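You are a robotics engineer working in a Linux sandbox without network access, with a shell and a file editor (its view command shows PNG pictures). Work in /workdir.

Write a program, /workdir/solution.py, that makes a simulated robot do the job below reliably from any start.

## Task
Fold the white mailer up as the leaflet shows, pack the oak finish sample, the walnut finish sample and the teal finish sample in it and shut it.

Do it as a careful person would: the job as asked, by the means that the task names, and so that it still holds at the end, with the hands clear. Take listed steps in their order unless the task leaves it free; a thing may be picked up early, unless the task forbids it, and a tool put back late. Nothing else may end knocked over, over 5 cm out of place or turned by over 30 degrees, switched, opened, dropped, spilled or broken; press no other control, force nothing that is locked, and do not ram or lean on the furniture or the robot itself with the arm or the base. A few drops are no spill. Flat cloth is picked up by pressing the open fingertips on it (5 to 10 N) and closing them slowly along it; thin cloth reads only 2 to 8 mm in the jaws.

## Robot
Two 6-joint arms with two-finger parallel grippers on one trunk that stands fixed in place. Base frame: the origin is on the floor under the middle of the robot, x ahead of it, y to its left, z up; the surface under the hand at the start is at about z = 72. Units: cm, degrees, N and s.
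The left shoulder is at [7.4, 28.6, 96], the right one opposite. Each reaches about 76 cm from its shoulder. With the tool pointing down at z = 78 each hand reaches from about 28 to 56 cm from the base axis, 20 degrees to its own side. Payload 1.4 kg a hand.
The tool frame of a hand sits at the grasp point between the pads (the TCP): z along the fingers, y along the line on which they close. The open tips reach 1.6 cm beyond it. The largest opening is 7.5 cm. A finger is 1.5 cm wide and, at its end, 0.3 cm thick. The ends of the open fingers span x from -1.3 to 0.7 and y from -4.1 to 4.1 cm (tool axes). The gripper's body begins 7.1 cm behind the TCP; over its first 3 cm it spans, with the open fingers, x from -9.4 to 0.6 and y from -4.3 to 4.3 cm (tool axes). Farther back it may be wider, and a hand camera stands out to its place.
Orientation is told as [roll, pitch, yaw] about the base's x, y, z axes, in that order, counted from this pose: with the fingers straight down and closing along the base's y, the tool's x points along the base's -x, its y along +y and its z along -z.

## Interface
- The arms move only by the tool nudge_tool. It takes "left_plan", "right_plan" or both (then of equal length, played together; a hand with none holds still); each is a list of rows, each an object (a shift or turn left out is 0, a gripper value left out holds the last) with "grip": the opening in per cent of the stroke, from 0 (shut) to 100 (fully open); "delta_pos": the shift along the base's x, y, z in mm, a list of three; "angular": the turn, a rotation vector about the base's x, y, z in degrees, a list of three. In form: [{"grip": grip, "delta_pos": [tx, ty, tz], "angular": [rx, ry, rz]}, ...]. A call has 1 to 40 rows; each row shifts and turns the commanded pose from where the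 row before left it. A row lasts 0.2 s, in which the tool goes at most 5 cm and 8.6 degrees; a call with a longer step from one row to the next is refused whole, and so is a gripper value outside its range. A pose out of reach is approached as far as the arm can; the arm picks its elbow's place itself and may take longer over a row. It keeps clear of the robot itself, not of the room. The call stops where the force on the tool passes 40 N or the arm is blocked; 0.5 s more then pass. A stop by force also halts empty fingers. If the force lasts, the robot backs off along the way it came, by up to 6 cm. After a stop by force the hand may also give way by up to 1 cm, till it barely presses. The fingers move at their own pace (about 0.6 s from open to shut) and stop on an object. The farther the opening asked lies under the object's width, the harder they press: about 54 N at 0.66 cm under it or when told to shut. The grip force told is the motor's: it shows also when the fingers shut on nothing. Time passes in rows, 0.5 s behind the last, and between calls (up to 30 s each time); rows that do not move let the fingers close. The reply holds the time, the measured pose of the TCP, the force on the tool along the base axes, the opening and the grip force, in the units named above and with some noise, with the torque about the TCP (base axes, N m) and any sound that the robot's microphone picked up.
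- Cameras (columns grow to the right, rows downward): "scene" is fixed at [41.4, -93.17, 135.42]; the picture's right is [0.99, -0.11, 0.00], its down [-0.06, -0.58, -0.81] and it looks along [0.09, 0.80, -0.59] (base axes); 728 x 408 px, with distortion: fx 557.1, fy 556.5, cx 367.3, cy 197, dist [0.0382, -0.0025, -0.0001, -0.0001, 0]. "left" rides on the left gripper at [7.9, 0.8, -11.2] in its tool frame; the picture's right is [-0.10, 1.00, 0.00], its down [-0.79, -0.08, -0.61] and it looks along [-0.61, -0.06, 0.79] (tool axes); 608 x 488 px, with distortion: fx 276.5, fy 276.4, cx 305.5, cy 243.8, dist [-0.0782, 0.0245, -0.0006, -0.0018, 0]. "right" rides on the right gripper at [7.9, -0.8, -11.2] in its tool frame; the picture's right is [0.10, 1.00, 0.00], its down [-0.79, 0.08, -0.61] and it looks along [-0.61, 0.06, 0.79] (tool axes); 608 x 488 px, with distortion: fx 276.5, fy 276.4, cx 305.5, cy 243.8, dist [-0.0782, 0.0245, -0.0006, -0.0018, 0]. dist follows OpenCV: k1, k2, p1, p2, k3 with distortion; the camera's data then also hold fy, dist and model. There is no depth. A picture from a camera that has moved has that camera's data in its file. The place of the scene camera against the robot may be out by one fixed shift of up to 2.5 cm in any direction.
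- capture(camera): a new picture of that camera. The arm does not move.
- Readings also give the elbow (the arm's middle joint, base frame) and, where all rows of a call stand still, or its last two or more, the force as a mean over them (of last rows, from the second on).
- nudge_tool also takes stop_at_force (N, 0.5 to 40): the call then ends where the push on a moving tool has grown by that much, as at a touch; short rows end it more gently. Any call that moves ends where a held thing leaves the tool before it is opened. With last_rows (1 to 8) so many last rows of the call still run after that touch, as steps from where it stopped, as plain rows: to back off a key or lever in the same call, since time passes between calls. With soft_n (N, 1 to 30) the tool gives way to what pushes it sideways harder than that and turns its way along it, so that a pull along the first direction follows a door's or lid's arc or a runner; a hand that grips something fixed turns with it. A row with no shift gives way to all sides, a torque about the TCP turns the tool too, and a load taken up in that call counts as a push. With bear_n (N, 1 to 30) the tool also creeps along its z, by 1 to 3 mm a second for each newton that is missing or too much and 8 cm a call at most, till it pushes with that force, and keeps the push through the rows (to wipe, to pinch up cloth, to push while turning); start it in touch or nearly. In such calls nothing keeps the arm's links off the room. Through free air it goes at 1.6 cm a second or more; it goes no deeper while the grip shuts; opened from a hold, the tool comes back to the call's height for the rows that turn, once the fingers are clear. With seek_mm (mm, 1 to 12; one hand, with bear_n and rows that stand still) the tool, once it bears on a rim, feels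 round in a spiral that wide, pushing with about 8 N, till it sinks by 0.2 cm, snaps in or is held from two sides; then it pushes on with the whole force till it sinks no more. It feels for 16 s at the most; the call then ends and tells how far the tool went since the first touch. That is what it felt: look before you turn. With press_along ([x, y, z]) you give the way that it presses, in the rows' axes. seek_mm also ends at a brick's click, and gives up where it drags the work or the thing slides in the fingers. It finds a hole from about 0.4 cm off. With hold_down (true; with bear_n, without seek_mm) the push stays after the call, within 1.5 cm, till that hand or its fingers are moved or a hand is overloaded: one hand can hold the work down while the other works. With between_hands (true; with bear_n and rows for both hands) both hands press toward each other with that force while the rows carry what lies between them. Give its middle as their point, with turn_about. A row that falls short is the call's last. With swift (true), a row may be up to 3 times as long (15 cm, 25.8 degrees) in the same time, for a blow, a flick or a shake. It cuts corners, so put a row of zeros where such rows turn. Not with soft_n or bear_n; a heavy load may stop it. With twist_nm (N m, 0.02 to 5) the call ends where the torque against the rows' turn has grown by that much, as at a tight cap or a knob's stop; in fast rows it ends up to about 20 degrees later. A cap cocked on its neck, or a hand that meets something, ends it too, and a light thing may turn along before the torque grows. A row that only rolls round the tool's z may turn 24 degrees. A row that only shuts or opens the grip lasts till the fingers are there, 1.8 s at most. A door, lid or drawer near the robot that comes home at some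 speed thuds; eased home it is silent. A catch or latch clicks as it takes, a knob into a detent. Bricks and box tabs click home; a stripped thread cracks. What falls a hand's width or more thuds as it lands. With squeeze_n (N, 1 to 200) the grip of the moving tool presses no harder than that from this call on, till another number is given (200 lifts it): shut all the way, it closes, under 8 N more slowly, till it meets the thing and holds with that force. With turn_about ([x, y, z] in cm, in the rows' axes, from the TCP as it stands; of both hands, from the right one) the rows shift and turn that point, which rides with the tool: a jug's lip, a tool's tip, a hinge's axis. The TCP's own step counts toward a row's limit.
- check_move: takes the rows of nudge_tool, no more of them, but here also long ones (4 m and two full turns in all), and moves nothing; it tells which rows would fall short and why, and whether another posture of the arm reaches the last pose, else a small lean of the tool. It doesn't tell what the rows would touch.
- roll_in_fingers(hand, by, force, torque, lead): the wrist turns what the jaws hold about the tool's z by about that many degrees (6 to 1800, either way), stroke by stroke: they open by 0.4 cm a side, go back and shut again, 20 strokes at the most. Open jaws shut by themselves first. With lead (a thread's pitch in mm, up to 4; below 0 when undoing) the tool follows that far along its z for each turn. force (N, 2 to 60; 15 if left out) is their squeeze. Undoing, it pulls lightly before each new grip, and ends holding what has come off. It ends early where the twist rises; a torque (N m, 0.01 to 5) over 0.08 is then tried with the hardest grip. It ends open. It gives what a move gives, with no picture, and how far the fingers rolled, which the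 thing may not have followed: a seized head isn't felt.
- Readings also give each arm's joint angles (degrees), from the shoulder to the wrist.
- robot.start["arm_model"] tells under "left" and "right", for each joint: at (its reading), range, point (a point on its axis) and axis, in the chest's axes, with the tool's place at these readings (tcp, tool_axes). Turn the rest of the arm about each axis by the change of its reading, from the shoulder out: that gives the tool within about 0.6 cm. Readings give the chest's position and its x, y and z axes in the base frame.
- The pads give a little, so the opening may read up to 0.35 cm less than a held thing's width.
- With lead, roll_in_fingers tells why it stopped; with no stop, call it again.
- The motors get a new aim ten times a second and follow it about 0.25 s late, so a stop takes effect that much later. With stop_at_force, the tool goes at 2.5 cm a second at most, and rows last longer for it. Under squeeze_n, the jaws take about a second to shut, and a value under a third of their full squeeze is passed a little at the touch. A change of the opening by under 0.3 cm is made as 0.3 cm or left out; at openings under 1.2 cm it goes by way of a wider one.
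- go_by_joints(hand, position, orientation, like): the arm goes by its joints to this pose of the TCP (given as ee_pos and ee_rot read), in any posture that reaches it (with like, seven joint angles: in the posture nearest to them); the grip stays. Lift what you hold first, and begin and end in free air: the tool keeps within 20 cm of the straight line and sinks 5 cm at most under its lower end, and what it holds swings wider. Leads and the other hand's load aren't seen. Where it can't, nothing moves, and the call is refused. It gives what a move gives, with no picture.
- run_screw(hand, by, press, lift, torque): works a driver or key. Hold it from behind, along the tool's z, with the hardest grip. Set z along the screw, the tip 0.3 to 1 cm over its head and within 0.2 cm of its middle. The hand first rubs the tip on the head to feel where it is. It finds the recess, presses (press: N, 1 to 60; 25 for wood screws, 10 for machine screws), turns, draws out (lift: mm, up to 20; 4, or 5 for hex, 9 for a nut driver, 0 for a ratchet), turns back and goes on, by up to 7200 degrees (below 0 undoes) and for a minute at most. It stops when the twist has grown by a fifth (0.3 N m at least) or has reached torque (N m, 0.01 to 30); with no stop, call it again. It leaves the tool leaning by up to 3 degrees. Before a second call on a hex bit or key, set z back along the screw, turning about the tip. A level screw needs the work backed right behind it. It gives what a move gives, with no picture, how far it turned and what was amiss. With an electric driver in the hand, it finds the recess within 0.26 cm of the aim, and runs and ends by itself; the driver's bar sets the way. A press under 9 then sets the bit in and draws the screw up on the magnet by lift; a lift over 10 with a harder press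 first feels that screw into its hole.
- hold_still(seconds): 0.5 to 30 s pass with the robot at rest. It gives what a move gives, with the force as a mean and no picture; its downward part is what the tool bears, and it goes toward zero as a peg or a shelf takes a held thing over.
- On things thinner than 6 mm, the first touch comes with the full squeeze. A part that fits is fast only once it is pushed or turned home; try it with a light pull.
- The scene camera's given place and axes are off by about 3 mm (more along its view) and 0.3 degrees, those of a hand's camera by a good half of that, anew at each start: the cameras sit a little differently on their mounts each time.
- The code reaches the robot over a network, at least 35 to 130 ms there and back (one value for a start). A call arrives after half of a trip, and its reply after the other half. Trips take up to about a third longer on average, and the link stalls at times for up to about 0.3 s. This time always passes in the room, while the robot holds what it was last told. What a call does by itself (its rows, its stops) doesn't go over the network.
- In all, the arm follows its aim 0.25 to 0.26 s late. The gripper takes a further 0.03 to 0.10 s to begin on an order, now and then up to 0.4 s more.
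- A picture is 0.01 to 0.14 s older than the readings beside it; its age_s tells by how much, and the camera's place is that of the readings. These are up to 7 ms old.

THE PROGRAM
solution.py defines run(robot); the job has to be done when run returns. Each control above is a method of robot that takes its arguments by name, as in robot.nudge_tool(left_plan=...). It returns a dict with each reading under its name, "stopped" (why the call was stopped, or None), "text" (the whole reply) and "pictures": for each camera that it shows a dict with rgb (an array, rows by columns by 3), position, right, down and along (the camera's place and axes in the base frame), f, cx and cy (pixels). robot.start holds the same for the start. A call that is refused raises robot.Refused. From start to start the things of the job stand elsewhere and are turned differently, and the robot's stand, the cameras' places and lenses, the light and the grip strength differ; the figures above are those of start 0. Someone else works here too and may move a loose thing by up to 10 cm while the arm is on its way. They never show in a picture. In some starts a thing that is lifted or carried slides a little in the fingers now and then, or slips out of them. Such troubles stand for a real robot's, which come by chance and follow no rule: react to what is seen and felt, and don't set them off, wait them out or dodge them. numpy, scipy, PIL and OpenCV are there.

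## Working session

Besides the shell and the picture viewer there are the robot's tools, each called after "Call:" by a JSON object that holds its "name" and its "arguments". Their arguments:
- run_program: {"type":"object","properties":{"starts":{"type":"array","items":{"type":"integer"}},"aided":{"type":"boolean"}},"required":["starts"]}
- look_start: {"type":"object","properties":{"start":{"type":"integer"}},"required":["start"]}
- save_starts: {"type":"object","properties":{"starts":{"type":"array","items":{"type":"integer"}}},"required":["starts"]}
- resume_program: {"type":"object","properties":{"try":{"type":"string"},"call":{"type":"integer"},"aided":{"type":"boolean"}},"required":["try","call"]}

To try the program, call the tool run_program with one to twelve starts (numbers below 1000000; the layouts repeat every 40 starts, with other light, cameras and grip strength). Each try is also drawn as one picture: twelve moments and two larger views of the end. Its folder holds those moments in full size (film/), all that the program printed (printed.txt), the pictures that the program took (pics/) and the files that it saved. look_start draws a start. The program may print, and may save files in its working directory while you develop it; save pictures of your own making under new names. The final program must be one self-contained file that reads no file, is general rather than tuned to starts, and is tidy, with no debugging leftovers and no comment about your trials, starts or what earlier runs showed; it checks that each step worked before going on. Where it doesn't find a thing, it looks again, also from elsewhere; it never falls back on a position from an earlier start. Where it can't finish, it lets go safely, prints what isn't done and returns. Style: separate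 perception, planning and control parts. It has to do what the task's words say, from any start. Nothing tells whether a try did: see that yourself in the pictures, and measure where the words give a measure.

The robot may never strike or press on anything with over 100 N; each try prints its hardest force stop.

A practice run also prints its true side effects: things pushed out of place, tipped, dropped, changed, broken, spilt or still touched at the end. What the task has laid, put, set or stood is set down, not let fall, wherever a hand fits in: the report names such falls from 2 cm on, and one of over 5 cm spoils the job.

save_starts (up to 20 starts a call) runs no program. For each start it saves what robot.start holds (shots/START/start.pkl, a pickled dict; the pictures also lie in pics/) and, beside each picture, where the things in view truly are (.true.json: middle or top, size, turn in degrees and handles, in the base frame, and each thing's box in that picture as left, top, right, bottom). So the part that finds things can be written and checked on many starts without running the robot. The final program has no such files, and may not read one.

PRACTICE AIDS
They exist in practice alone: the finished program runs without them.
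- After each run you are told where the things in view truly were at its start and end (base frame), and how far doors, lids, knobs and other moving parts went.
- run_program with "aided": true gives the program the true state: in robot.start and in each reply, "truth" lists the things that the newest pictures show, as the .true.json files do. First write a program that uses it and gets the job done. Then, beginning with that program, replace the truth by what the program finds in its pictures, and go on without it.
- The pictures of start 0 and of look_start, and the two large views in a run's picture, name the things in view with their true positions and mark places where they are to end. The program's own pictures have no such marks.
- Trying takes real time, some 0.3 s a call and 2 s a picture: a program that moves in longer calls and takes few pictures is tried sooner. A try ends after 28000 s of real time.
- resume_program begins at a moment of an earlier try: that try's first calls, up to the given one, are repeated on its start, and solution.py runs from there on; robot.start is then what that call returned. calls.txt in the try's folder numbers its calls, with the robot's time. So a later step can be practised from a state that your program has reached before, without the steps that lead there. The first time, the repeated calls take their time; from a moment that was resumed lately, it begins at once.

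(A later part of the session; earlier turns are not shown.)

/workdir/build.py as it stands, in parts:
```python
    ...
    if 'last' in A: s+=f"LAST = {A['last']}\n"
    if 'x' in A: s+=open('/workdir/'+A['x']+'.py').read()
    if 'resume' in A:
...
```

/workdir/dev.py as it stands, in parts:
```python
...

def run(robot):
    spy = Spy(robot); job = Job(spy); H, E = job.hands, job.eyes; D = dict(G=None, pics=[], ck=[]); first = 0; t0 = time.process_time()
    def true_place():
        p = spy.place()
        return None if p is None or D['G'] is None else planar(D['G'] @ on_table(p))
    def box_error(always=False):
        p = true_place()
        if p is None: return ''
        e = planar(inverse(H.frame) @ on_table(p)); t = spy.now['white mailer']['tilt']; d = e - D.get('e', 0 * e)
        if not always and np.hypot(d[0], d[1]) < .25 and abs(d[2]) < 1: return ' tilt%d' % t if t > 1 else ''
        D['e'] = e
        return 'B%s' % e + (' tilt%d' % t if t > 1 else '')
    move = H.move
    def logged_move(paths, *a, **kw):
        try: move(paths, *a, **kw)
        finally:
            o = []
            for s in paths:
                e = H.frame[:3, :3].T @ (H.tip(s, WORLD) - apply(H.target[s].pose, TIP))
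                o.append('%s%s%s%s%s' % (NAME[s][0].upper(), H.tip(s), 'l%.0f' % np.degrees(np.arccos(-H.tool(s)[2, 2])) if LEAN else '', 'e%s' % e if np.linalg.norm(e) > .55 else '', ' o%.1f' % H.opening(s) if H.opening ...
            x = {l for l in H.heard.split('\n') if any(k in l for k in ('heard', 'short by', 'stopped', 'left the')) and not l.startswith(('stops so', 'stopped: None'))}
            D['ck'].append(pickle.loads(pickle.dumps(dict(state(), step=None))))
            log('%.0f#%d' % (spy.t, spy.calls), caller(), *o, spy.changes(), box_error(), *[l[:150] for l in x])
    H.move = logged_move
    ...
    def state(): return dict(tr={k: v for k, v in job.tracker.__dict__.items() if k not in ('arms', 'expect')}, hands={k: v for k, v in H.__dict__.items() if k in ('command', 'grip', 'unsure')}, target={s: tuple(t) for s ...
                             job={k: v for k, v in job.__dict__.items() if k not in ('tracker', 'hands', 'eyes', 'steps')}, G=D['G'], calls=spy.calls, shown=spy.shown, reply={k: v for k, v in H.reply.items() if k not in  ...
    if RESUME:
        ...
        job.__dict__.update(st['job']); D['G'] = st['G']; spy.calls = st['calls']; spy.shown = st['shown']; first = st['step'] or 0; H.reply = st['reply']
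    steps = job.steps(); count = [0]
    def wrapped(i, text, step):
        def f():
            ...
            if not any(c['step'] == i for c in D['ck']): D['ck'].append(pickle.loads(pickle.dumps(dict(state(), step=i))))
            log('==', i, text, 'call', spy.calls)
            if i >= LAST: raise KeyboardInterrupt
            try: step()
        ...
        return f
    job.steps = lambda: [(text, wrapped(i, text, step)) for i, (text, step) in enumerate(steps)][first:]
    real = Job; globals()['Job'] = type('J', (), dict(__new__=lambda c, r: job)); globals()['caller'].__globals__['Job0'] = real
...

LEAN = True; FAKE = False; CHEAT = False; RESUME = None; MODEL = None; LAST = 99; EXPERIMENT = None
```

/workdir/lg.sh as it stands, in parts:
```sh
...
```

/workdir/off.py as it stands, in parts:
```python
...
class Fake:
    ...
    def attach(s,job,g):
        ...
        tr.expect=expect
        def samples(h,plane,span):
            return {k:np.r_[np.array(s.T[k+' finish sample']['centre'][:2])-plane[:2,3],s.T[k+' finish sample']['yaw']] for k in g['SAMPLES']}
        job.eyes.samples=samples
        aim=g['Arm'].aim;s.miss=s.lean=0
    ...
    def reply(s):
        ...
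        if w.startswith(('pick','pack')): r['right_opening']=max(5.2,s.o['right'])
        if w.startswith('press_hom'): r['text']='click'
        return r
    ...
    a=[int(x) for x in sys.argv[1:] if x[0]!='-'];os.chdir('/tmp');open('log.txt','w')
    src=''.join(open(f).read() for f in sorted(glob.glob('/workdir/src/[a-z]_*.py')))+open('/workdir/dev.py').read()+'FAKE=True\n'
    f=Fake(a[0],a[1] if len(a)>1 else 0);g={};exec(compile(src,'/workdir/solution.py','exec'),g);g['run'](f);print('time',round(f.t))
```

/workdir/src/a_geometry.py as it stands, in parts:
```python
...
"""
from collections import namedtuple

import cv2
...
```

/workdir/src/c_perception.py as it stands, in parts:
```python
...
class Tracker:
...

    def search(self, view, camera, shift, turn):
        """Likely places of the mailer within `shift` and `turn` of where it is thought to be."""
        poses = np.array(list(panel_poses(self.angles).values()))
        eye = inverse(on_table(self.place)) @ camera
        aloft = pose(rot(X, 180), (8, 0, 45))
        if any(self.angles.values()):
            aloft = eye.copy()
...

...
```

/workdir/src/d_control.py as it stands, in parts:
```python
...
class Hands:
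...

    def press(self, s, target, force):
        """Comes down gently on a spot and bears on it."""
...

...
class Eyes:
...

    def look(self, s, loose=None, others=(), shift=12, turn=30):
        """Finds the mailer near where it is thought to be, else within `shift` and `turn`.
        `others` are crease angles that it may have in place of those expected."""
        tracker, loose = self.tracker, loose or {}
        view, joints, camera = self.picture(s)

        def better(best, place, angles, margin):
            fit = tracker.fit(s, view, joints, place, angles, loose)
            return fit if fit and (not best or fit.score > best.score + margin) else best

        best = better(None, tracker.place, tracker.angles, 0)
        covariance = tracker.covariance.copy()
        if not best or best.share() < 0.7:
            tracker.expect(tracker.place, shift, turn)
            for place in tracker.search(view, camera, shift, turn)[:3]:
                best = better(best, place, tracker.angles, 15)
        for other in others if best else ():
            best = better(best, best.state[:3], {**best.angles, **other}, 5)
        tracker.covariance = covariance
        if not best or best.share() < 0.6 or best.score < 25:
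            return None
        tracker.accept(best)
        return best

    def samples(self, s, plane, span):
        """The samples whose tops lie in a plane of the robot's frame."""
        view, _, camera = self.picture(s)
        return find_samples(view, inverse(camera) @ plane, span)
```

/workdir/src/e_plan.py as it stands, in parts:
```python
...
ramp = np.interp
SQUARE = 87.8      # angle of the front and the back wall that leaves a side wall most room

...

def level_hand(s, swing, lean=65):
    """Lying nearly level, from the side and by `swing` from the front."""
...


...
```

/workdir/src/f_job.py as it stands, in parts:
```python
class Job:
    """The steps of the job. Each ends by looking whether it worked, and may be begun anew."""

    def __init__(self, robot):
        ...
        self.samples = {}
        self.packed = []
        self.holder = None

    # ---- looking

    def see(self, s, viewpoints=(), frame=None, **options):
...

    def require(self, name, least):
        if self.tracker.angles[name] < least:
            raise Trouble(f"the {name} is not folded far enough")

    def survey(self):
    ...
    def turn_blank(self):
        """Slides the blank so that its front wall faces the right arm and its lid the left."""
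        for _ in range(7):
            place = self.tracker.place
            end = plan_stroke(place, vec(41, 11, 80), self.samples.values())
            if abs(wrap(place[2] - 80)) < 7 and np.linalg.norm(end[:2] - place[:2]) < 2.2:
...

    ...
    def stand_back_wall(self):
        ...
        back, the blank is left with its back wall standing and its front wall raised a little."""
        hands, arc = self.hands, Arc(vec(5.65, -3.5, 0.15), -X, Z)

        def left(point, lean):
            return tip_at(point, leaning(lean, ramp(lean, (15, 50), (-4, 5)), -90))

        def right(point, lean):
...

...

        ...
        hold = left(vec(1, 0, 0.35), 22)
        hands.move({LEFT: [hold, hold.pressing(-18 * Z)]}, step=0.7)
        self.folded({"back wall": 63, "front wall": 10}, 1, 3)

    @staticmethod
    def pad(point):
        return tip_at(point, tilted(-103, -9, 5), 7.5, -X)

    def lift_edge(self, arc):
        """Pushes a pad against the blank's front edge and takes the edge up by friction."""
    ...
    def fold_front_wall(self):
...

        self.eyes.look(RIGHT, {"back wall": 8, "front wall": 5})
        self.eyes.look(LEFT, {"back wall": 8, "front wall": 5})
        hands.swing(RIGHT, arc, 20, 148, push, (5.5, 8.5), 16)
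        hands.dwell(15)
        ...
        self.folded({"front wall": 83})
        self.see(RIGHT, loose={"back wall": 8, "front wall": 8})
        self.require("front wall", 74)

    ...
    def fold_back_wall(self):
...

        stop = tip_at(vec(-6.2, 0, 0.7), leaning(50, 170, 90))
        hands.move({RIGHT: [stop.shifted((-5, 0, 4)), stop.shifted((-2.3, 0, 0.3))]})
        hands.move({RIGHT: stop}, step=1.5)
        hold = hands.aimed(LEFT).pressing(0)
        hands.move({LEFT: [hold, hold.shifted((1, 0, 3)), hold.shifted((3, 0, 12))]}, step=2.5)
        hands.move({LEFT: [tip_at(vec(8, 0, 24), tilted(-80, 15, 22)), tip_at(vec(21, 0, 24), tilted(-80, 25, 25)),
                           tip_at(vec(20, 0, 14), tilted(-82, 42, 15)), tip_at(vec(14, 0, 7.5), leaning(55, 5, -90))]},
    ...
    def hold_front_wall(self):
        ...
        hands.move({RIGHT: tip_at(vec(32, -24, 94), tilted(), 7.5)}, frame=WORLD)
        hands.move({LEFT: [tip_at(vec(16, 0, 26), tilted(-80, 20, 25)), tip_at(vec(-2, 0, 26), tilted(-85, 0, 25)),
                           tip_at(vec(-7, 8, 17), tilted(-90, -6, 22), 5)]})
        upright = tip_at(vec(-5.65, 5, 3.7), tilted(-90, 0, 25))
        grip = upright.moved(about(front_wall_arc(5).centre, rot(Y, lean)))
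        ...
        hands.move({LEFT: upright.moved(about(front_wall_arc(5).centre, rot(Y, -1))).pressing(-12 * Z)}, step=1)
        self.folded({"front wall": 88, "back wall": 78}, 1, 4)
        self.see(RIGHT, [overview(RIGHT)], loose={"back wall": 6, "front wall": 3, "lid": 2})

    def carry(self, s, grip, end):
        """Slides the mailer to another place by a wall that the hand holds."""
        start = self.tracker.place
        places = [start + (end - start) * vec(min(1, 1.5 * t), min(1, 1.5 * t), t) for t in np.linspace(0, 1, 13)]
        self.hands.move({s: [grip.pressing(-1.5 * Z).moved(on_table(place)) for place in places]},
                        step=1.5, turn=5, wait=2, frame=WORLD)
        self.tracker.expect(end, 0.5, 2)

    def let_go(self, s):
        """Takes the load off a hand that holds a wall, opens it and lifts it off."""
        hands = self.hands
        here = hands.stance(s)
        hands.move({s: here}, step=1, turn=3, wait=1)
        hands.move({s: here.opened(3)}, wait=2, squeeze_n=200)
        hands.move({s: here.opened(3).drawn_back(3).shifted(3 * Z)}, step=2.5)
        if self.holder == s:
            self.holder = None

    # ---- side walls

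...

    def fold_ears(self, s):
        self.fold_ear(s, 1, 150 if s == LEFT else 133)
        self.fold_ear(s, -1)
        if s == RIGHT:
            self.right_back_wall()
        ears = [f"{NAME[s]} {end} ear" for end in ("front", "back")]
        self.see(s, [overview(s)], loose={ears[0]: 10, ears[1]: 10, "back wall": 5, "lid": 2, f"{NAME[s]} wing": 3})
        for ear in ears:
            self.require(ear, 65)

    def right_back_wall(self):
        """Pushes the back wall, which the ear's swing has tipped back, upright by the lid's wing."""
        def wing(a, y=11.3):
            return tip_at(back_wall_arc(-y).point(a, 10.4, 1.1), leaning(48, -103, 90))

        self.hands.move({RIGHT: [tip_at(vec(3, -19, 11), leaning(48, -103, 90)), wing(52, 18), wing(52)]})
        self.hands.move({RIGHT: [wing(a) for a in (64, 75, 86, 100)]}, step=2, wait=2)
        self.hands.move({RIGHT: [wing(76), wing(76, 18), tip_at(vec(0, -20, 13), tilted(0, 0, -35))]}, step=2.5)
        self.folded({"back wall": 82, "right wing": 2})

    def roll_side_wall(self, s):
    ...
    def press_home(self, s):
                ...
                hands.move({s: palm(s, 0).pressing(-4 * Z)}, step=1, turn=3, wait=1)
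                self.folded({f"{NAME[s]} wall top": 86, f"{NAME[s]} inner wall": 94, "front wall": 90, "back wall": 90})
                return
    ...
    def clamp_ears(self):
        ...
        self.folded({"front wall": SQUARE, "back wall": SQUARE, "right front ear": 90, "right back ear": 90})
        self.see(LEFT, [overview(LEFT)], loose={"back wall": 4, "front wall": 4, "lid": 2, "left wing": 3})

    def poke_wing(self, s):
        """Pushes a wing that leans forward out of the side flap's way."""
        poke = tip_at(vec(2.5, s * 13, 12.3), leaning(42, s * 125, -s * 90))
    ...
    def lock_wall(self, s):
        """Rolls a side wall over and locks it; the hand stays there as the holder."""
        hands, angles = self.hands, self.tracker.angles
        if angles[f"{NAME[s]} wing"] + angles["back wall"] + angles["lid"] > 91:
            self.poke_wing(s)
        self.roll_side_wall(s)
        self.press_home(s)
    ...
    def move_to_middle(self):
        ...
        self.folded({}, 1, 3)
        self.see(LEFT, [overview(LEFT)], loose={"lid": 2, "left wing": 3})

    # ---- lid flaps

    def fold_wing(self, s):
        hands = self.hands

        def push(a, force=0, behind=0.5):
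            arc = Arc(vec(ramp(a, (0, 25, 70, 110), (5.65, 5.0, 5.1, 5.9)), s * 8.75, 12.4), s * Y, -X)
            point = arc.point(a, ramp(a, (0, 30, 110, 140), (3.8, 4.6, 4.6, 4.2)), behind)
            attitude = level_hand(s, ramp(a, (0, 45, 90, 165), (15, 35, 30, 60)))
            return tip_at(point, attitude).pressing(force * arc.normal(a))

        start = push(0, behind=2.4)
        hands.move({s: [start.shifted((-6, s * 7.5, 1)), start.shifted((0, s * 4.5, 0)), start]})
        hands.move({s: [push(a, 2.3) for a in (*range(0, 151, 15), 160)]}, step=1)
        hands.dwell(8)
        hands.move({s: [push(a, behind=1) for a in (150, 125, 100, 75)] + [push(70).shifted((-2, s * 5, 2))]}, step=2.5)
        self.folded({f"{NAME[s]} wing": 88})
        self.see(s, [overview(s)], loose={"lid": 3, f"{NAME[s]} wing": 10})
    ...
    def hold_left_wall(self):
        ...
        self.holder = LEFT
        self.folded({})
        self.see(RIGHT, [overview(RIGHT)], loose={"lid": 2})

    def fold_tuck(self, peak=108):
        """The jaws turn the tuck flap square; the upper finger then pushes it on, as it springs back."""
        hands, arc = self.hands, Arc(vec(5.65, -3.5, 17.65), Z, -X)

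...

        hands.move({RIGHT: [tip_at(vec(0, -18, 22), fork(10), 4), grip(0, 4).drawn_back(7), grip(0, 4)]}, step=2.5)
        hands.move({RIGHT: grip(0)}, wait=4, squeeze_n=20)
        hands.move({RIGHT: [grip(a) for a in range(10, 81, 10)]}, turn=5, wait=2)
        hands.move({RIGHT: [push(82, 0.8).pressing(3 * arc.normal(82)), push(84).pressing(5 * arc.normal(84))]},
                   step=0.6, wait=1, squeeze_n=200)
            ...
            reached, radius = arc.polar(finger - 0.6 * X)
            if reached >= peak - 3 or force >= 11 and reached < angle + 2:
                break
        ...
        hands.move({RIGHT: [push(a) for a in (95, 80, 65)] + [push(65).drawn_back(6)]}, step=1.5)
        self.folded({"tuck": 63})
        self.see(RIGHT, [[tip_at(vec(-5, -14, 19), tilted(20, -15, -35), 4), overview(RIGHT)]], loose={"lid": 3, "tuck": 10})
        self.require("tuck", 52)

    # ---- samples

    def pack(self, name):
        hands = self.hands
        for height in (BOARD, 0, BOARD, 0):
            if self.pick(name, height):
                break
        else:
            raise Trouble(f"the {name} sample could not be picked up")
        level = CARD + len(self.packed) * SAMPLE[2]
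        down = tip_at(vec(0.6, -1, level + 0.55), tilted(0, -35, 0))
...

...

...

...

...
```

```bash
cd /workdir; ./lg.sh 83_21
```

```text
551#286 x_1:1591 R[-6.4 -12.1 18.9]l10e[0.6 -0.1 -0.1] o7.5 bw=91 lid=1 rw=39 B[0.1 0.7 1.]
LOOK 0 right share 0.93 score 95 [42.9 8.4 0.4] B[-0.1 -0.1 0.7] rw 40/39 lid 3/1
556#288 fold_wing:1270 R[8.5 -12.7 12.5]l65 o0.2
561#289 fold_wing:1271 R[4.9 -5.2 12.7]l66e[0.9 -0.2 0.3] lid=-5 rw=154
572#291 fold_wing:1273 R[-0.4 -15.8 14.2]l65e[0.7 0. -0.2] bw=88 lid=-2 rw=91
575#292 fold_wing:1275 R[-6.6 -12.3 19.]l11 o7.5
LOOK 1 right share 0.93 score 116 [43. 8.3 1.2] B[-0.1 -0.1 0.4] lid -2/-2 rw 90/91
580#294 fold_tuck:1304 R[6. -3.9 21.6]l56 o4.0
584#295 fold_tuck:1305 R[5.9 -3.9 21.1]l56e[0.3 -0.4 -0.4] o0.2 lid=1
589#296 fold_tuck:1306 R[2.7 -4. 18.4]l83e[0.9 -0.5 0.1] o0.2 tuck=81
592#297 fold_tuck:1307 R[2.6 -3.6 17.3]l82e[0.6 -0.1 0.2] o2.5 lid=3 tuck=77 B[0.1 -0.1 1.7]
594#298 fold_tuck:1312 R[2.6 -3.6 17.3]l83e[0.7 -0.1 0.9] o2.5 tuck=79
595#299 fold_tuck:1312 R[2.2 -3.6 16.5]l81 o2.5 lid=5 tuck=99
596#300 fold_tuck:1312 R[2.4 -3.8 15.8]l82 o2.5 tuck=114
597#301 fold_tuck:1312 R[2.8 -3.8 15.7]l82e[0.7 -0.3 0.4] o2.5 tuck=116
598#302 fold_tuck:1312 R[2.7 -3.8 15.8]l82e[0.7 -0.3 0.4] o2.5
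600#303 fold_tuck:1312 R[2.8 -3.8 15.7]l82e[0.7 -0.3 0.4] o2.5
600#304 fold_tuck:1312 R[2.8 -3.8 15.7]l82e[0.7 -0.3 0.3] o2.5
602#305 fold_tuck:1312 R[2.8 -3.8 15.7]l83e[0.8 -0.3 0.3] o2.5 tuck=118
603#306 fold_tuck:1312 R[2.8 -3.8 15.6]l82e[0.8 -0.3 0.3] o2.5
604#307 fold_tuck:1312 R[2.8 -3.8 15.7]l82e[0.8 -0.3 0.3] o2.5
605#308 fold_tuck:1312 R[2.8 -3.8 15.6]l82e[0.8 -0.3 0.2] o2.5
609#310 fold_tuck:1318 R[-2.1 -7.6 18.1]l79e[-0.1 -0. -1.2] o2.4 bw=90 lid=1 tuck=70 stopped in row 7 (right hand): the held thing left the tool; the commanded pose is now the measured onet: 608.9
614#311 fold_tuck:1320 R[-7.3 -11.9 18.]l13e[-0.3 0.1 -1.] o7.5
LOOK 2 right share 0.94 score 130 [43.1 8.3 1.7] B[-0. -0.1 0.5] lid 3/1 tuck 70/70
619#313 shut_lid:1401 R[-8. -8. 9.]l55
621#314 let_go:1113 L[-2.1 9.4 5.4]l54 o0.9
622#315 let_go:1114 L[-2.4 9.4 5.2]l54 o3.0
624#316 let_go:1115 L[-4.9 9.3 9.8]l53e[-0.4 -0. -0.5] o3.0
628#317 shut_lid:1404 L[6.6 -0.3 19.2]l52e[-0.8 0.1 -0.4] R[-6.3 -1.7 3.7]l56
629#318 shut_lid:1406 L[7. -0.2 16.8]l52e[-0.5 0.2 -0.2] tuck=73
632#319 shut_lid:1407 L[-0.6 -0.5 13.6]l53 lid=45 tuck=69
635#320 shut_lid:1409 R[-7. -1.7 14.1]l56 L[-0.7 -0.4 13.5]l53
638#321 shut_lid:1412 R[-3.9 -1.7 9.9]l55 tuck=121
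639#322 shut_lid:1416 L[-1. -0.4 13.3]l53 R[-3.9 -1.7 9.6]l55 lid=48 tuck=123
640#323 shut_lid:1416 L[-1. -0.4 13.3]l53 R[-3.9 -1.7 9.6]l55
641#324 shut_lid:1416 L[-1. -0.4 13.3]l53 R[-4. -1.9 9.3]l54e[-0.2 -0.4 -0.7]
642#325 shut_lid:1416 L[-1.7 -0.2 12.4]l53 R[-4.1 -1.7 8.8]l55 lid=55
644#326 shut_lid:1416 L[-2.2 -0.2 11.7]l53 R[-4.5 -1.7 8.1]l54 lid=60 tuck=119
645#327 shut_lid:1416 L[-2.8 -0. 10.7]l53 R[-5. -1.9 7.2]l54e[0. -0.4 -0.5] lid=67 tuck=114
647#328 shut_lid:1417 R[-10.8 -5.6 10.7]l55 tuck=105
649#329 shut_lid:1418 L[-3.5 0.1 7.1]l53 lid=88 tuck=92
650#330 shut_lid:1420 L[-3.6 0.3 6.6]l52e[-0.3 0.3 -0.4] lid=91 tuck=88
652#331 shut_lid:1420 L[-3.4 0.4 6.7]l53
671#333 shut_lid:1422 L[-3.8 2.9 15.4]l52e[-0.6 -0.2 -0.6]
676#334 shut_lid:1423 R[-7. -12. 19.]l10 o7.5 L[-7.5 12.1 18.7]l10e[-0.5 0.1 -0.3] o7.5
LOOK 3 left share 0.92 score 123 [42.9 8.1 2.3] B[0.2 0. 0.5] lid 91/91
END t 676 cpu 3 bw=90 fw=88 lbe=89 rbe=89 rfe=90 rw=91 lfe=89 row=90 liw=97 low=90 lwt=83 lid=91 riw=98 rwt=80 lw=92 tuck=88
```

```bash
cd /workdir
cat > tmp/ed.py <<'E'
def sub(f,a,b,n=1):
    f='/workdir/src/'+f if '/' not in f else f
    s=open(f).read(); assert s.count(a)>=1,(f,a[:60]); assert n!=1 or s.count(a)==1,('many',a[:60]); open(f,'w').write(s.replace(a,b))
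def cut(f,a,b,new):
    f='/workdir/src/'+f if '/' not in f else f
    s=open(f).read(); assert s.count(a)==1,(s.count(a),a); i=s.index(a); j=s.index(b,i) if b else len(s); open(f,'w').write(s[:i]+new+s[j:])
C,D,P,J,G='c_perception.py','d_control.py','e_plan.py','f_job.py','g_run.py'
E
python - <<'E'
exec(open('/workdir/tmp/ed.py').read())
sub(C,'''    def search(self, view, camera, shift, turn):
        """Likely places of the mailer within `shift` and `turn` of where it is thought to be."""
        poses = np.array(list(panel_poses(self.angles).values()))''','''    def search(self, view, camera, angles, shift, turn):
        """Likely places of the mailer within `shift` and `turn` of where it is thought to be."""
        poses = np.array(list(panel_poses(angles).values()))''')
sub(C,'if any(self.angles.values()):','if max(angles.values()) > 15:')
cut(D,'    def look(self, s, loose=None','    def samples(self','''    def look(self, s, loose=None, others=(), shift=12, turn=30):
        """Finds the mailer near where it is thought to be, else within `shift` and `turn`.
        `loose` gives the spreads of the creases to be measured; one with a wide spread may stand
        anywhere. `others` are sets of angles that it may have in place of those expected."""
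        tracker, loose = self.tracker, loose or {}
        view, joints, camera = self.picture(s)

        def better(best, place, angles, margin):
            fit = tracker.fit(s, view, joints, place, angles, loose)
            return fit if fit and (not best or fit.score > best.score + margin) else best

        best, guesses = None, [{**tracker.angles, **other} for other in ({}, *others)]
        for angles in guesses:
            best = better(best, tracker.place, angles, 5)
        covariance = tracker.covariance.copy()
        if not best or best.share() < 0.72:
            tracker.expect(tracker.place, shift, turn)
            for angles in guesses:
                for place in tracker.search(view, camera, angles, shift, turn)[:3]:
                    best = better(best, place, angles, 15)
        for name in [name for name in loose if loose[name] >= 8 and best]:
            angle = tracker.scan(view, best.base, best.angles, name, range(0, 103, 3))
            if abs(angle - best.angles[name]) > 4:
                best = better(best, best.state[:3], {**best.angles, name: angle}, 3)
        tracker.covariance = covariance
        if not best or best.share() < 0.6 or best.score < 25:
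            return None
        tracker.accept(best)
        return best

''')
sub(D,'''    def press(self, s, target, force):''','''    def unwind(self, s, target):
        """Goes to a target by the joints' own way, which never crosses the end of a range."""
        arm, error = self.tracker.arms[s], self.tracker.error(s)
        goal = target.moved(self.frame)
        end = arm.aim(goal.pose, goal.force, goal.point, arm.zero, error)[1]
        tools = [arm.true_tool(joints, error) for joints in np.linspace(self.read_joints(s), end, 6)[1:-1]]
        self.move({s: [Target(T, goal.opening, goal.force, T[:3, 3]) for T in tools] + [goal]}, frame=WORLD, wait=1)

    def press(self, s, target, force):''')

# ---- job
sub(J,'''        self.packed = []
        self.holder = None
''','''        self.packed = []
        self.locked = set()
        self.holder = None
''')
sub(J,'''    def require(self, name, least):
        if self.tracker.angles[name] < least:
            raise Trouble(f"the {name} is not folded far enough")
''','''    def require(self, name, least, most=180):
        if not least <= self.tracker.angles[name] <= most:
            raise Trouble(f"the {name} stands at {self.tracker.angles[name]:.0f} degrees")

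    def withdraw(self):
        """Lets go of everything and takes both hands up and clear."""
        hands = self.hands
        for s in sorted(NAME, key=lambda s: s == self.holder):
            for _ in range(3):
                with suppress(Trouble):
                    if hands.tip(s)[2] < 15 or hands.opening(s) < 3:
                        self.let_go(s)
                    x, y, z = hands.tip(s)
                    behind = x > -3 and self.tracker.angles["back wall"] > 20 and abs(y) < 18
                    here = hands.stance(s)
                    raised = here.shifted(max((27 if behind else 17) - z, 0) * Z)
                    hands.move({s: [raised, raised.shifted(min(-5 - x, 0) * X + s * max(10 - s * y, 0) * Y)]})
                    hands.unwind(s, overview(s))
                    hands.settle(s)
                    break

    def recover(self):
        """Finds out anew where the mailer is and how it is folded."""
        self.withdraw()
        loose, others = doubts(self.tracker.angles, self.locked)
        self.folded({}, 1, 4)
        found = [s for s in NAME if self.eyes.look(s, loose, others, shift=15, turn=60)]
        if not found:
            self.see(LEFT, [overview(LEFT).shifted((-3, y, 8)) for y in (0, 12)], loose=loose, others=others, shift=25, turn=180)
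''')
sub(J,'''        """Slides the blank so that its front wall faces the right arm and its lid the left."""
        for _ in range(7):''','''        """Slides the blank so that its front wall faces the right arm and its lid the left."""
        if self.tracker.angles["back wall"] > 30:
            return
        for _ in range(7):''')
sub(J,'''        hands, arc = self.hands, Arc(vec(5.65, -3.5, 0.15), -X, Z)

        def left(''','''        hands, arc = self.hands, Arc(vec(5.65, -3.5, 0.15), -X, Z)
        if self.tracker.angles["back wall"] > 30:
            return

        def left(''')
sub(J,'''        hands.move({LEFT: [hold, hold.pressing(-18 * Z)]}, step=0.7)
        self.folded({"back wall": 63, "front wall": 10}, 1, 3)
''','''        hands.move({LEFT: [hold, hold.pressing(-18 * Z)]}, step=0.7)
        self.holder = LEFT
        self.folded({"back wall": 63, "front wall": 10}, 1, 3)
''')
sub(J,'''        self.eyes.look(RIGHT, {"back wall": 8, "front wall": 5})
        self.eyes.look(LEFT, {"back wall": 8, "front wall": 5})
        hands.swing(RIGHT, arc, 20, 148''','''        if self.tracker.angles["front wall"] >= 74:
            return
        if self.holder:
            for s in (RIGHT, LEFT):
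                self.eyes.look(s, {"back wall": 7, "front wall": 5})
        else:
            hold = tip_at(vec(1, 0, 0.35), leaning(22, -4, -90))
            hands.move({LEFT: [tip_at(vec(-6, 6, 17), tilted(-70, 0, 10)), hold.shifted((-3, 0, 11))],
                        RIGHT: tip_at(vec(-17, -5, 12), tilted(-60, -15, 0))})
            hands.move({LEFT: [hold.shifted((-1.5, 0, 5)), hold.shifted(1.5 * Z)]})
            hands.move({LEFT: [hold, hold.pressing(-18 * Z)]}, step=0.7)
            self.holder = LEFT
            low = leaning(42, 170, 90)
            hands.move({RIGHT: [tip_at(vec(x, -3.5, z), low) for x, z in ((-15, 3), (-13.5, 0.5), (-10.7, 0.6))]}, step=2.5)
        hands.swing(RIGHT, arc, 20, 148''')
sub(J,'''        self.see(RIGHT, loose={"back wall": 8, "front wall": 8})
''','''        self.see(RIGHT, loose={"back wall": 8, "front wall": 8}, others=[{"back wall": 0, "front wall": 0}])
''')
sub(J,'''        stop = tip_at(vec(-6.2, 0, 0.7), leaning(50, 170, 90))
        hands.move({RIGHT: [stop.shifted((-5, 0, 4)), stop.shifted((-2.3, 0, 0.3))]})
        hands.move({RIGHT: stop}, step=1.5)
        hold = hands.aimed(LEFT).pressing(0)
        hands.move({LEFT: [hold, hold.shifted((1, 0, 3)), hold.shifted((3, 0, 12))]}, step=2.5)
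''','''        if self.tracker.angles["back wall"] >= 74 and not self.holder:
            return
        stop = tip_at(vec(-6.2, 0, 0.7), leaning(50, 170, 90))
        hands.move({RIGHT: [self.front_view(), stop.shifted((-5, 0, 4)), stop.shifted((-2.3, 0, 0.3))]})
        hands.move({RIGHT: stop}, step=1.5)
        if self.holder:
            hold = hands.aimed(LEFT).pressing(0)
            hands.move({LEFT: [hold, hold.shifted((1, 0, 3)), hold.shifted((3, 0, 12))]}, step=2.5)
            self.holder = None
        else:
            hands.move({LEFT: tip_at(vec(-2, 6, 26), tilted(-70, 5, 20))})
''')
sub(J,'''        hands.move({LEFT: [tip_at(vec(16, 0, 26), tilted(-80, 20, 25)), tip_at(vec(-2, 0, 26), tilted(-85, 0, 25)),
                           tip_at(vec(-7, 8, 17), tilted(-90, -6, 22), 5)]})
''','''        over_lid = [tip_at(vec(16, 0, 26), tilted(-80, 20, 25)), tip_at(vec(-2, 0, 26), tilted(-85, 0, 25))]
        hands.move({LEFT: over_lid * int(hands.tip(LEFT)[0] > 5) + [tip_at(vec(-7, 8, 17), tilted(-90, -6, 22), 5)]})
''')
sub(J,'''        self.folded({"front wall": 88, "back wall": 78}, 1, 4)
        self.see(RIGHT, [overview(RIGHT)], loose={"back wall": 6, "front wall": 3, "lid": 2})
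''','''        self.folded({"front wall": 88, "back wall": 78}, 1, 4)
        self.see(RIGHT, [overview(RIGHT)], loose={"back wall": 8, "front wall": 3, "lid": 2})
        self.require_place(site)

    def require_place(self, site):
        x, y, heading = self.tracker.place
        if np.linalg.norm(site - (x, y)) > 3 or abs(wrap(heading)) > 10:
            raise Trouble("the mailer has slipped in the fingers")

    def hold_side_wall(self, s, grip):
        """Takes a locked side wall from above and holds the mailer down by it."""
        hands, astride = self.hands, grip.opened(3.5)
        hands.move({s: [astride.drawn_back(2).shifted((-3, s * 4, 13 - apply(grip.pose, TIP)[2])),
                        astride.drawn_back(2).shifted((9 - apply(grip.pose, TIP)[2]) * Z), astride]}, step=2.5)
        hands.move({s: grip}, wait=4, squeeze_n=30)
        hands.move({s: grip.pressing(-10 * Z)}, step=1, turn=3, wait=1)
        self.holder = s
        self.folded({})
        self.see(-s, [overview(-s)], loose={"lid": 2})
        if hands.opening(s) < 0.5:
            raise Trouble(f"the fingers have missed the {NAME[s]} wall")
''')
cut(J,'    def fold_ears(self, s):','    def right_back_wall','''    def fold_ears(self, s):
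        """An ear that rests short of square jams the side wall. The right back ear is first
        folded less far, as the right hand is to take it together with the front ear."""
        early = s == RIGHT and not self.locked
        if not self.holder:
            self.hold_side_wall(-s, palm(-s, 0, 7.6))
        ears = {1: f"{NAME[s]} back ear", -1: f"{NAME[s]} front ear"}
        for attempt in range(4):
            due = [end for end, ear in ears.items() if self.tracker.angles[ear] < (62 if early and end > 0 else 79)]
            if not due:
                return
            if attempt == 3:
                raise Trouble(f"the {ears[due[0]]} does not stay folded")
            for end in due:
                self.fold_ear(s, end, (133 if early and end > 0 else 150) + 5 * attempt)
            if early and 1 in due:
                self.right_back_wall()
            self.see(s, [overview(s)], loose={ears[1]: 10, ears[-1]: 10, "back wall": 5, "lid": 2, f"{NAME[s]} wing": 3})

''')
sub(J,'''                self.folded({f"{NAME[s]} wall top": 86''','''                self.locked.add(s)
                self.folded({f"{NAME[s]} wall top": 86''')
sub(J,'''        self.see(LEFT, [overview(LEFT)], loose={"back wall": 4, "front wall": 4, "lid": 2, "left wing": 3})
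''','''        self.see(LEFT, [overview(LEFT)], loose={"back wall": 4, "front wall": 4, "lid": 2, "left wing": 3})
        for wall in ("front wall", "back wall"):
            self.require(wall, 84.5)
''')
sub(J,'''        hands = self.hands
        grip = hands.aimed(RIGHT).pressing(0)
''','''        hands = self.hands
        if not self.holder:
            self.hold_side_wall(RIGHT, palm(RIGHT, 0, 7.6))
        grip = hands.aimed(RIGHT).pressing(0)
''')
sub(J,'''        self.see(LEFT, [overview(LEFT)], loose={"lid": 2, "left wing": 3})

    # ---- lid flaps

    def fold_wing(self, s):
        hands = self.hands
''','''        self.see(LEFT, [overview(LEFT)], loose={"lid": 2, "left wing": 3})
        self.require_place(site)

    # ---- lid flaps

    def fold_wing(self, s):
        wing = f"{NAME[s]} wing"
        for _ in range(3):
            if self.tracker.angles[wing] < 82:
                self.swing_wing(s)
                self.folded({wing: 90})
                self.see(s, [overview(s)], loose={"lid": 3, wing: 10})
        self.require(wing, 82)

    def swing_wing(self, s):
        hands = self.hands
''')
cut(J,'''        self.folded({f"{NAME[s]} wing": 88})''','    def fold_tuck','''
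    def hold_for_shutting(self):
        self.hold_side_wall(LEFT, tip_at(vec(-1.7, 9.4, 5.2), tilted(0, -54, 0)))

''')
sub(J,'''    def fold_tuck(self, peak=108):
        """The jaws turn the tuck flap square; the upper finger then pushes it on, as it springs back."""
''','''    def fold_tuck(self):
        """The flap's spring is what keeps the lid shut, so it is creased no more than it has to be."""
        for attempt in range(3):
            if self.tracker.angles["tuck"] < 52:
                self.swing_tuck(105 + 8 * attempt)
                self.folded({"tuck": 63})
                self.see(RIGHT, [[tip_at(vec(-5, -14, 19), tilted(20, -15, -35), 4), overview(RIGHT)]],
                         loose={"lid": 3, "tuck": 10})
        self.require("tuck", 52)

    def swing_tuck(self, peak):
        """The jaws turn the tuck flap square; the upper finger then pushes it on."""
''')
sub(J,'''        hands.move({RIGHT: [tip_at(vec(0, -18, 22), fork(10), 4), grip(0, 4).drawn_back(7), grip(0, 4)]}, step=2.5)
        hands.move({RIGHT: grip(0)}, wait=4, squeeze_n=20)
        hands.move({RIGHT: [grip(a) for a in range(10, 81, 10)]}, turn=5, wait=2)
''','''        start = self.tracker.angles["tuck"]
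        hands.move({RIGHT: [tip_at(vec(0, -18, 22), fork(10), 4), grip(start, 4).drawn_back(7), grip(start, 4)]}, step=2.5)
        hands.move({RIGHT: grip(start)}, wait=4, squeeze_n=20)
        hands.move({RIGHT: [grip(a) for a in np.linspace(start, 80, 9)]}, turn=5, wait=2)
''')
sub(J,'if reached >= peak - 3 or force >= 11 and reached < angle + 2:','if reached >= peak - 3 or (force >= 11 or reached > peak - 10) and reached < angle + 2:')
cut(J,'''        self.folded({"tuck": 63})
        self.see(RIGHT, [[tip_at(vec(-5, -14, 19), tilted(20, -15, -35), 4), overview(RIGHT)]], loose={"lid": 3, "tuck": 10})''','    def pick(self','''
    # ---- samples

    def pack(self, name):
        hands = self.hands
        if self.in_mailer(name):
            return
        for height in (BOARD, 0, BOARD, 0):
            if self.pick(name, height):
                break
        else:
            raise Trouble(f"the {name} sample could not be picked up")
        level = CARD + len(self.packed) * SAMPLE[2]
        down = tip_at(vec(0.6, -1, level + 0.55), tilted(0, -35, 0))
        over = down.shifted((8.9 - level) * Z - 0.8 * X)
        beside = tip_at(vec(-2, -17, 9.5), tilted(30, -27, -12))
        hands.move({RIGHT: beside})
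        self.folded({}, 0.2, 1)
        self.see(LEFT, loose={"lid": 2})
        for path in ([over], [down.shifted(1.2 * Z)]):
            if hands.opening(RIGHT) < 4:
                raise Trouble(f"the {name} sample slipped out of the fingers")
            hands.move({RIGHT: path})
        hands.move({RIGHT: down.pressing(-2 * Z)}, step=0.7, wait=1)
        hands.move({RIGHT: down.opened(6.8)}, wait=3)
        hands.move({RIGHT: [over.opened(6.8), beside.opened(7.5)]})
        if not self.in_mailer(name):
            raise Trouble(f"the {name} sample is not seen in the mailer")

    def in_mailer(self, name):
        """Looks whether a sample lies on top of those already packed."""
        self.folded({}, 0.2, 1)
        self.see(LEFT, [overview(LEFT).shifted((2, 9, 0))], loose={"lid": 2})
        top = CARD + (len(self.packed) + 1) * SAMPLE[2]
        place = self.eyes.samples(LEFT, self.hands.frame @ pose(p=top * Z), 10).get(name)
        if place is not None and (abs(place[:2]) < (4, 7)).all():
            self.packed.append(name)
        return name in self.packed

''')
sub(J,'''        self.folded({})
        self.see(LEFT, [overview(LEFT).shifted((2, 9, 0))], loose={"lid": 2})

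    # ---- shutting''','''
    # ---- shutting''')
sub(J,'''self.see(LEFT, loose={"lid": 3}, others=[{"lid": a, "tuck": 150 - a / 1.5} for a in (82, 74, 66)])''','''self.see(LEFT, loose={"lid": 3}, others=AJAR)''')
cut(J,'    def steps(self):',None,'''    def steps(self):
        """What is to be done, how, and whether the step can begin with both hands free."""
        return [("find the mailer and the samples", self.survey, True),
                ("turn the blank", self.turn_blank, True),
                ("stand the back wall up", self.stand_back_wall, False),
                ("fold the front wall", self.fold_front_wall, False),
                ("fold the back wall", self.fold_back_wall, False),
                ("turn the mailer", self.hold_front_wall, True),
                ("fold the right ears", lambda: self.fold_ears(RIGHT), False),
                ("set the long walls square", self.clamp_ears, False),
                ("fold the left ears", lambda: self.fold_ears(LEFT), False),
                ("lock the left wall", lambda: self.lock_wall(LEFT), False),
                ("fold the right ears home", lambda: self.fold_ears(RIGHT), True),
                ("lock the right wall", lambda: self.lock_wall(RIGHT), False),
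                ("move the mailer", self.move_to_middle, True),
                ("fold the left wing", lambda: self.fold_wing(LEFT), False),
                ("free the right hand", self.ready_to_pack, False),
                *[(f"pack the {name} sample", lambda name=name: self.pack(name), True) for name in SAMPLES],
                ("hold the mailer", self.hold_for_shutting, True),
                ("fold the right wing", lambda: self.fold_wing(RIGHT), False),
                ("fold the tuck flap", self.fold_tuck, False),
                ("shut the lid", self.shut_lid, False)]
''')
sub(J,'''        """Rolls a side wall over and locks it; the hand stays there as the holder."""
        hands, angles = self.hands, self.tracker.angles
''','''        """Rolls a side wall over and locks it; the hand stays there as the holder."""
        hands, angles = self.hands, self.tracker.angles
        if s in self.locked:
            return
''')
open('/workdir/src/'+G,'w').write('''

def run(robot):
    job = Job(robot)
    steps, done, setbacks = job.steps(), 0, Counter()
    while done < len(steps):
        try:
            if setbacks[done] and job.troubled:
                job.recover()
            steps[done][1]()
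            done += 1
        except Trouble as trouble:
            left = ", ".join(text for text, _, _ in steps[done:])
            while not steps[done][2]:
                done -= 1
            setbacks[done] += 1
            job.troubled = True
            if setbacks[done] > RETRIES:
                job.withdraw()
                print(f"Stopped, as {trouble}. Not done: {left}.")
                return
    print("The mailer is folded, packed and shut.")
''')
sub(J,'''        self.holder = None

    # ---- looking''','''        self.holder = None
        self.troubled = False

    # ---- looking''')
sub(J,'''        if not found:
            self.see(LEFT, [overview(LEFT).shifted((-3, y, 8)) for y in (0, 12)], loose=loose, others=others, shift=25, turn=180)
''','''        if not found:
            self.see(LEFT, [overview(LEFT).shifted((-3, y, 8)) for y in (0, 12)], loose=loose, others=others, shift=25, turn=180)
        self.troubled = False
''')
sub(P,'''SQUARE = 87.8 ''','''RETRIES = 3
AJAR = [{"lid": angle, "tuck": 150 - angle / 1.5} for angle in (82, 74, 66)]
SQUARE = 87.8 ''')
sub(P,'''def level_hand(''','''def doubts(angles, locked):
    """After a mishap: the creases to measure anew, and other ways in which the mailer may be folded."""
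    if len(locked) == 2:
        loose = {"lid": 8, "tuck": 10, "left wing": 10, "right wing": 10}
        return loose, AJAR + [{"lid": lid, "tuck": 62} for lid in (0, 25, 50)] + [{"lid": 90, "tuck": 90}]
    loose = {"front wall": 8, "back wall": 8, "lid": 3}
    if min(angles["front wall"], angles["back wall"]) < 70:
        return loose, [{"back wall": back, "front wall": front} for back, front in ((0, 0), (63, 10), (63, 83), (80, 83))]
    s = RIGHT if locked else LEFT
    flap = [f"{NAME[s]} {part}" for part in ("outer wall", "wall top", "inner wall")]
    loose.update({f"{side} {end} ear": 10 for side in NAME.values() for end in ("front", "back")})
    loose.update(dict.fromkeys(flap, 7))
    return loose, [dict(zip(flap, curl)) for curl in ((0, 0, 0), (45, 0, 0), (45, 15, 25), (48, 35, 60))]


def level_hand(''')
sub('a_geometry.py','from collections import namedtuple\n','from collections import Counter, namedtuple\nfrom contextlib import suppress\n')
f='/workdir/dev.py'
sub(f,"job.steps = lambda: [(text, wrapped(i, text, step)) for i, (text, step) in enumerate(steps)][first:]",'''def skipped(i, f):
        def g():
            if i >= first or count[0]: count[0] = 1; f()
        return g
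    job.steps = lambda: [(text, skipped(i, wrapped(i, text, step)), fresh) for i, (text, step, fresh) in enumerate(steps)]
    recover = job.recover
    def logged_recover():
        log('== %d RECOVER call %d' % (D['i'], spy.calls)); count[0] += 1
        if count[0] > MAXREC + 1: raise KeyboardInterrupt
        try: recover()
        except Trouble as e: log('!! TROUBLE', e); raise
    job.recover = logged_recover''')
sub(f,"if i >= first or count[0]: count[0] = 1; f()","if i >= first or count[0]: count[0] = count[0] or 1; f()")
sub(f,"            log('==', i, text, 'call', spy.calls)\n","            log('==', i, text, 'call', spy.calls); D['i'] = i\n")
sub(f,"LAST = 99;","LAST = 99; MAXREC = 2;")
sub('/workdir/build.py',"    if 'x' in A:","    if 'rec' in A: s+=f\"MAXREC = {A['rec']}\\n\"\n    if 'x' in A:")
sub('/workdir/off.py',"        def samples(h,plane,span):\n","        def samples(h,plane,span):\n            if span==10: s.n=getattr(s,'n',0)+1; return {k:np.zeros(3) for k in g['SAMPLES']} if s.n%2==0 else {}\n")
sub('/workdir/off.py',"        if w.startswith('press_hom')","        if w.startswith('hold_side'): r['left_opening']=r['right_opening']=.9\n        if w.startswith('press_hom')")
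E
python off.py 21 2>&1 | tail -20; tail -3 /tmp/log.txt
```

```text
Traceback (most recent call last):
  File "/workdir/solution.py", line 1735, in run
  File "/workdir/solution.py", line 1600, in run
    _hinit = Hands.__init__
                ^^^^^^^^^^^
  File "/workdir/solution.py", line 1721, in g
  File "/workdir/solution.py", line 1713, in f
AttributeError: Can't get local object 'run.<locals>.logged_recover'

time 0
Traceback (most recent call last): File "/workdir/solution.py", line 1735, in run File "/workdir/solution.py", line 1600, in run _hinit = Hands.__init__ ^^^^^^^^^^^ File "/workdir/solution.py", line 1721, in g File "/workdir/solution.py", line 1713, in f AttributeError: Can't get local object 'run.<locals>.logged_recover'
END t 0 cpu 0
```

```bash
cd /workdir; python - <<'E'
exec(open('/workdir/tmp/ed.py').read())
cut(J,'    def steps(self):',None,'''    def stages(self):
        """What is to be done, by which steps, and how to tell that it is done after all.
        Each stage can begin anew with both hands free."""
        def least(*names):
            return min(self.tracker.angles[name] for name in names)

        return [Stage("find the mailer and the samples", [self.survey], lambda: False),
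                Stage("fold the front and the back wall",
                      [self.turn_blank, self.stand_back_wall, self.fold_front_wall, self.fold_back_wall],
                      lambda: least("front wall", "back wall") >= 74),
                Stage("lock the left wall",
                      [self.hold_front_wall, partial(self.fold_ears, RIGHT), self.clamp_ears,
                       partial(self.fold_ears, LEFT), partial(self.lock_wall, LEFT)], lambda: LEFT in self.locked),
                Stage("lock the right wall", [partial(self.fold_ears, RIGHT), partial(self.lock_wall, RIGHT)],
                      lambda: RIGHT in self.locked),
                Stage("fold the left wing", [self.move_to_middle, partial(self.fold_wing, LEFT), self.ready_to_pack],
                      lambda: least("left wing") >= 82),
                *[Stage(f"pack the {name} sample", [partial(self.pack, name)], partial(self.in_mailer, name))
                  for name in SAMPLES],
                Stage("fold the lid's flaps and shut it",
                      [self.hold_for_shutting, partial(self.fold_wing, RIGHT), self.fold_tuck, self.shut_lid],
                      lambda: least("lid") >= 85)]
''')
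open('/workdir/src/'+G,'w').write('''

def attempt(job, stage):
    """Works at a stage till it is done; returns what stood in the way if it can't be."""
    for setbacks in range(ATTEMPTS):
        try:
            if setbacks:
                job.recover()
            if not (setbacks and stage.done()):
                for step in stage.steps:
                    step()
            return None
        except Trouble as error:
            trouble = error
    return trouble


def run(robot):
    job = Job(robot)
    stages = job.stages()
    for i, stage in enumerate(stages):
        trouble = attempt(job, stage)
        if trouble:
            job.withdraw()
            print(f"Stopped, as {trouble}. Not done: {', '.join(stage.text for stage in stages[i:])}.")
            return
    print("The mailer is folded, packed and shut.")
''')
sub(J,"        self.troubled = False\n","",2)
sub(J,'''        if s in self.locked:
            return
''','')
sub(J,'''        if self.in_mailer(name):
            return
        for height''','''        hands.move({LEFT: self.packing_view()})
        for height''')
sub(J,'''self.see(LEFT, [overview(LEFT).shifted((2, 9, 0))], loose={"lid": 2})
        top =''','''self.see(LEFT, [self.packing_view()], loose={"lid": 2})
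        top =''')
sub(J,'''    def pick(self''','''    @staticmethod
    def packing_view():
        return overview(LEFT).shifted((2, 9, 0))

    def pick(self''')
sub(J,'class Job:','''Stage = namedtuple("Stage", "text steps done")


class Job:''')
sub(P,'RETRIES = 3','ATTEMPTS = 4')
sub('a_geometry.py','from contextlib import suppress\n','from contextlib import suppress\nfrom functools import partial\n')
f='/workdir/dev.py'
sub(f,"('tracker', 'hands', 'eyes', 'steps')","('tracker', 'hands', 'eyes', 'stages', 'recover')")
sub(f,"    steps = job.steps(); count = [0]","    stages = job.stages(); count = [0]; index = iter(range(99))")
sub(f,"job.steps = lambda: [(text, skipped(i, wrapped(i, text, step)), fresh) for i, (text, step, fresh) in enumerate(steps)]",
"def dress(step): i = next(index); return skipped(i, wrapped(i, getattr(step, 'func', step).__name__ + str(getattr(step, 'args', '')), step))\n    job.stages = lambda: [st._replace(steps=[dress(x) for x in st.steps]) for st in stages]")
sub('/workdir/off.py',"s.n=getattr(s,'n',0)+1; return {k:np.zeros(3) for k in g['SAMPLES']} if s.n%2==0 else {}","return {k:np.zeros(3) for k in g['SAMPLES']}")
E
python off.py 21 2>&1 | tail -20; tail -3 /tmp/log.txt
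```

```text
!! stand_bac:1068 arms 2.2 rail f1 r[45 75 35 31 73 70] [41. 11. 80.]
!! fold_fron:1125 arms 2.3 f2 f1 r[35 54 89  4 69 61] [41. 11. 80.]
!! let_go:1220 arms 1.8 root m5 l[ 18  12 128  31  66 -70] [40. 11.  0.]
!! clamp_ear:1339 arms 2.4 root m5 l[  9   7 109  59  80  -5] [40. 11.  0.]
   fold_ear:1243 lean9 
!! shut_lid:1556 arms 1.8 cam rail r[ 48  28 136 -39  77 -94] [42.  7.  0.]
The mailer is folded, packed and shut.
time 509
504#253 shut_lid:1566 L[-3.2 3.1 16.]l52
509#254 shut_lid:1567 R[-7. -12. 19.]l10 o7.5 L[-7. 12. 19.]l10 o7.5
END t 509 cpu 39
```

```bash
cd /workdir; python build.py rec=2
```

```text
(no output)
```

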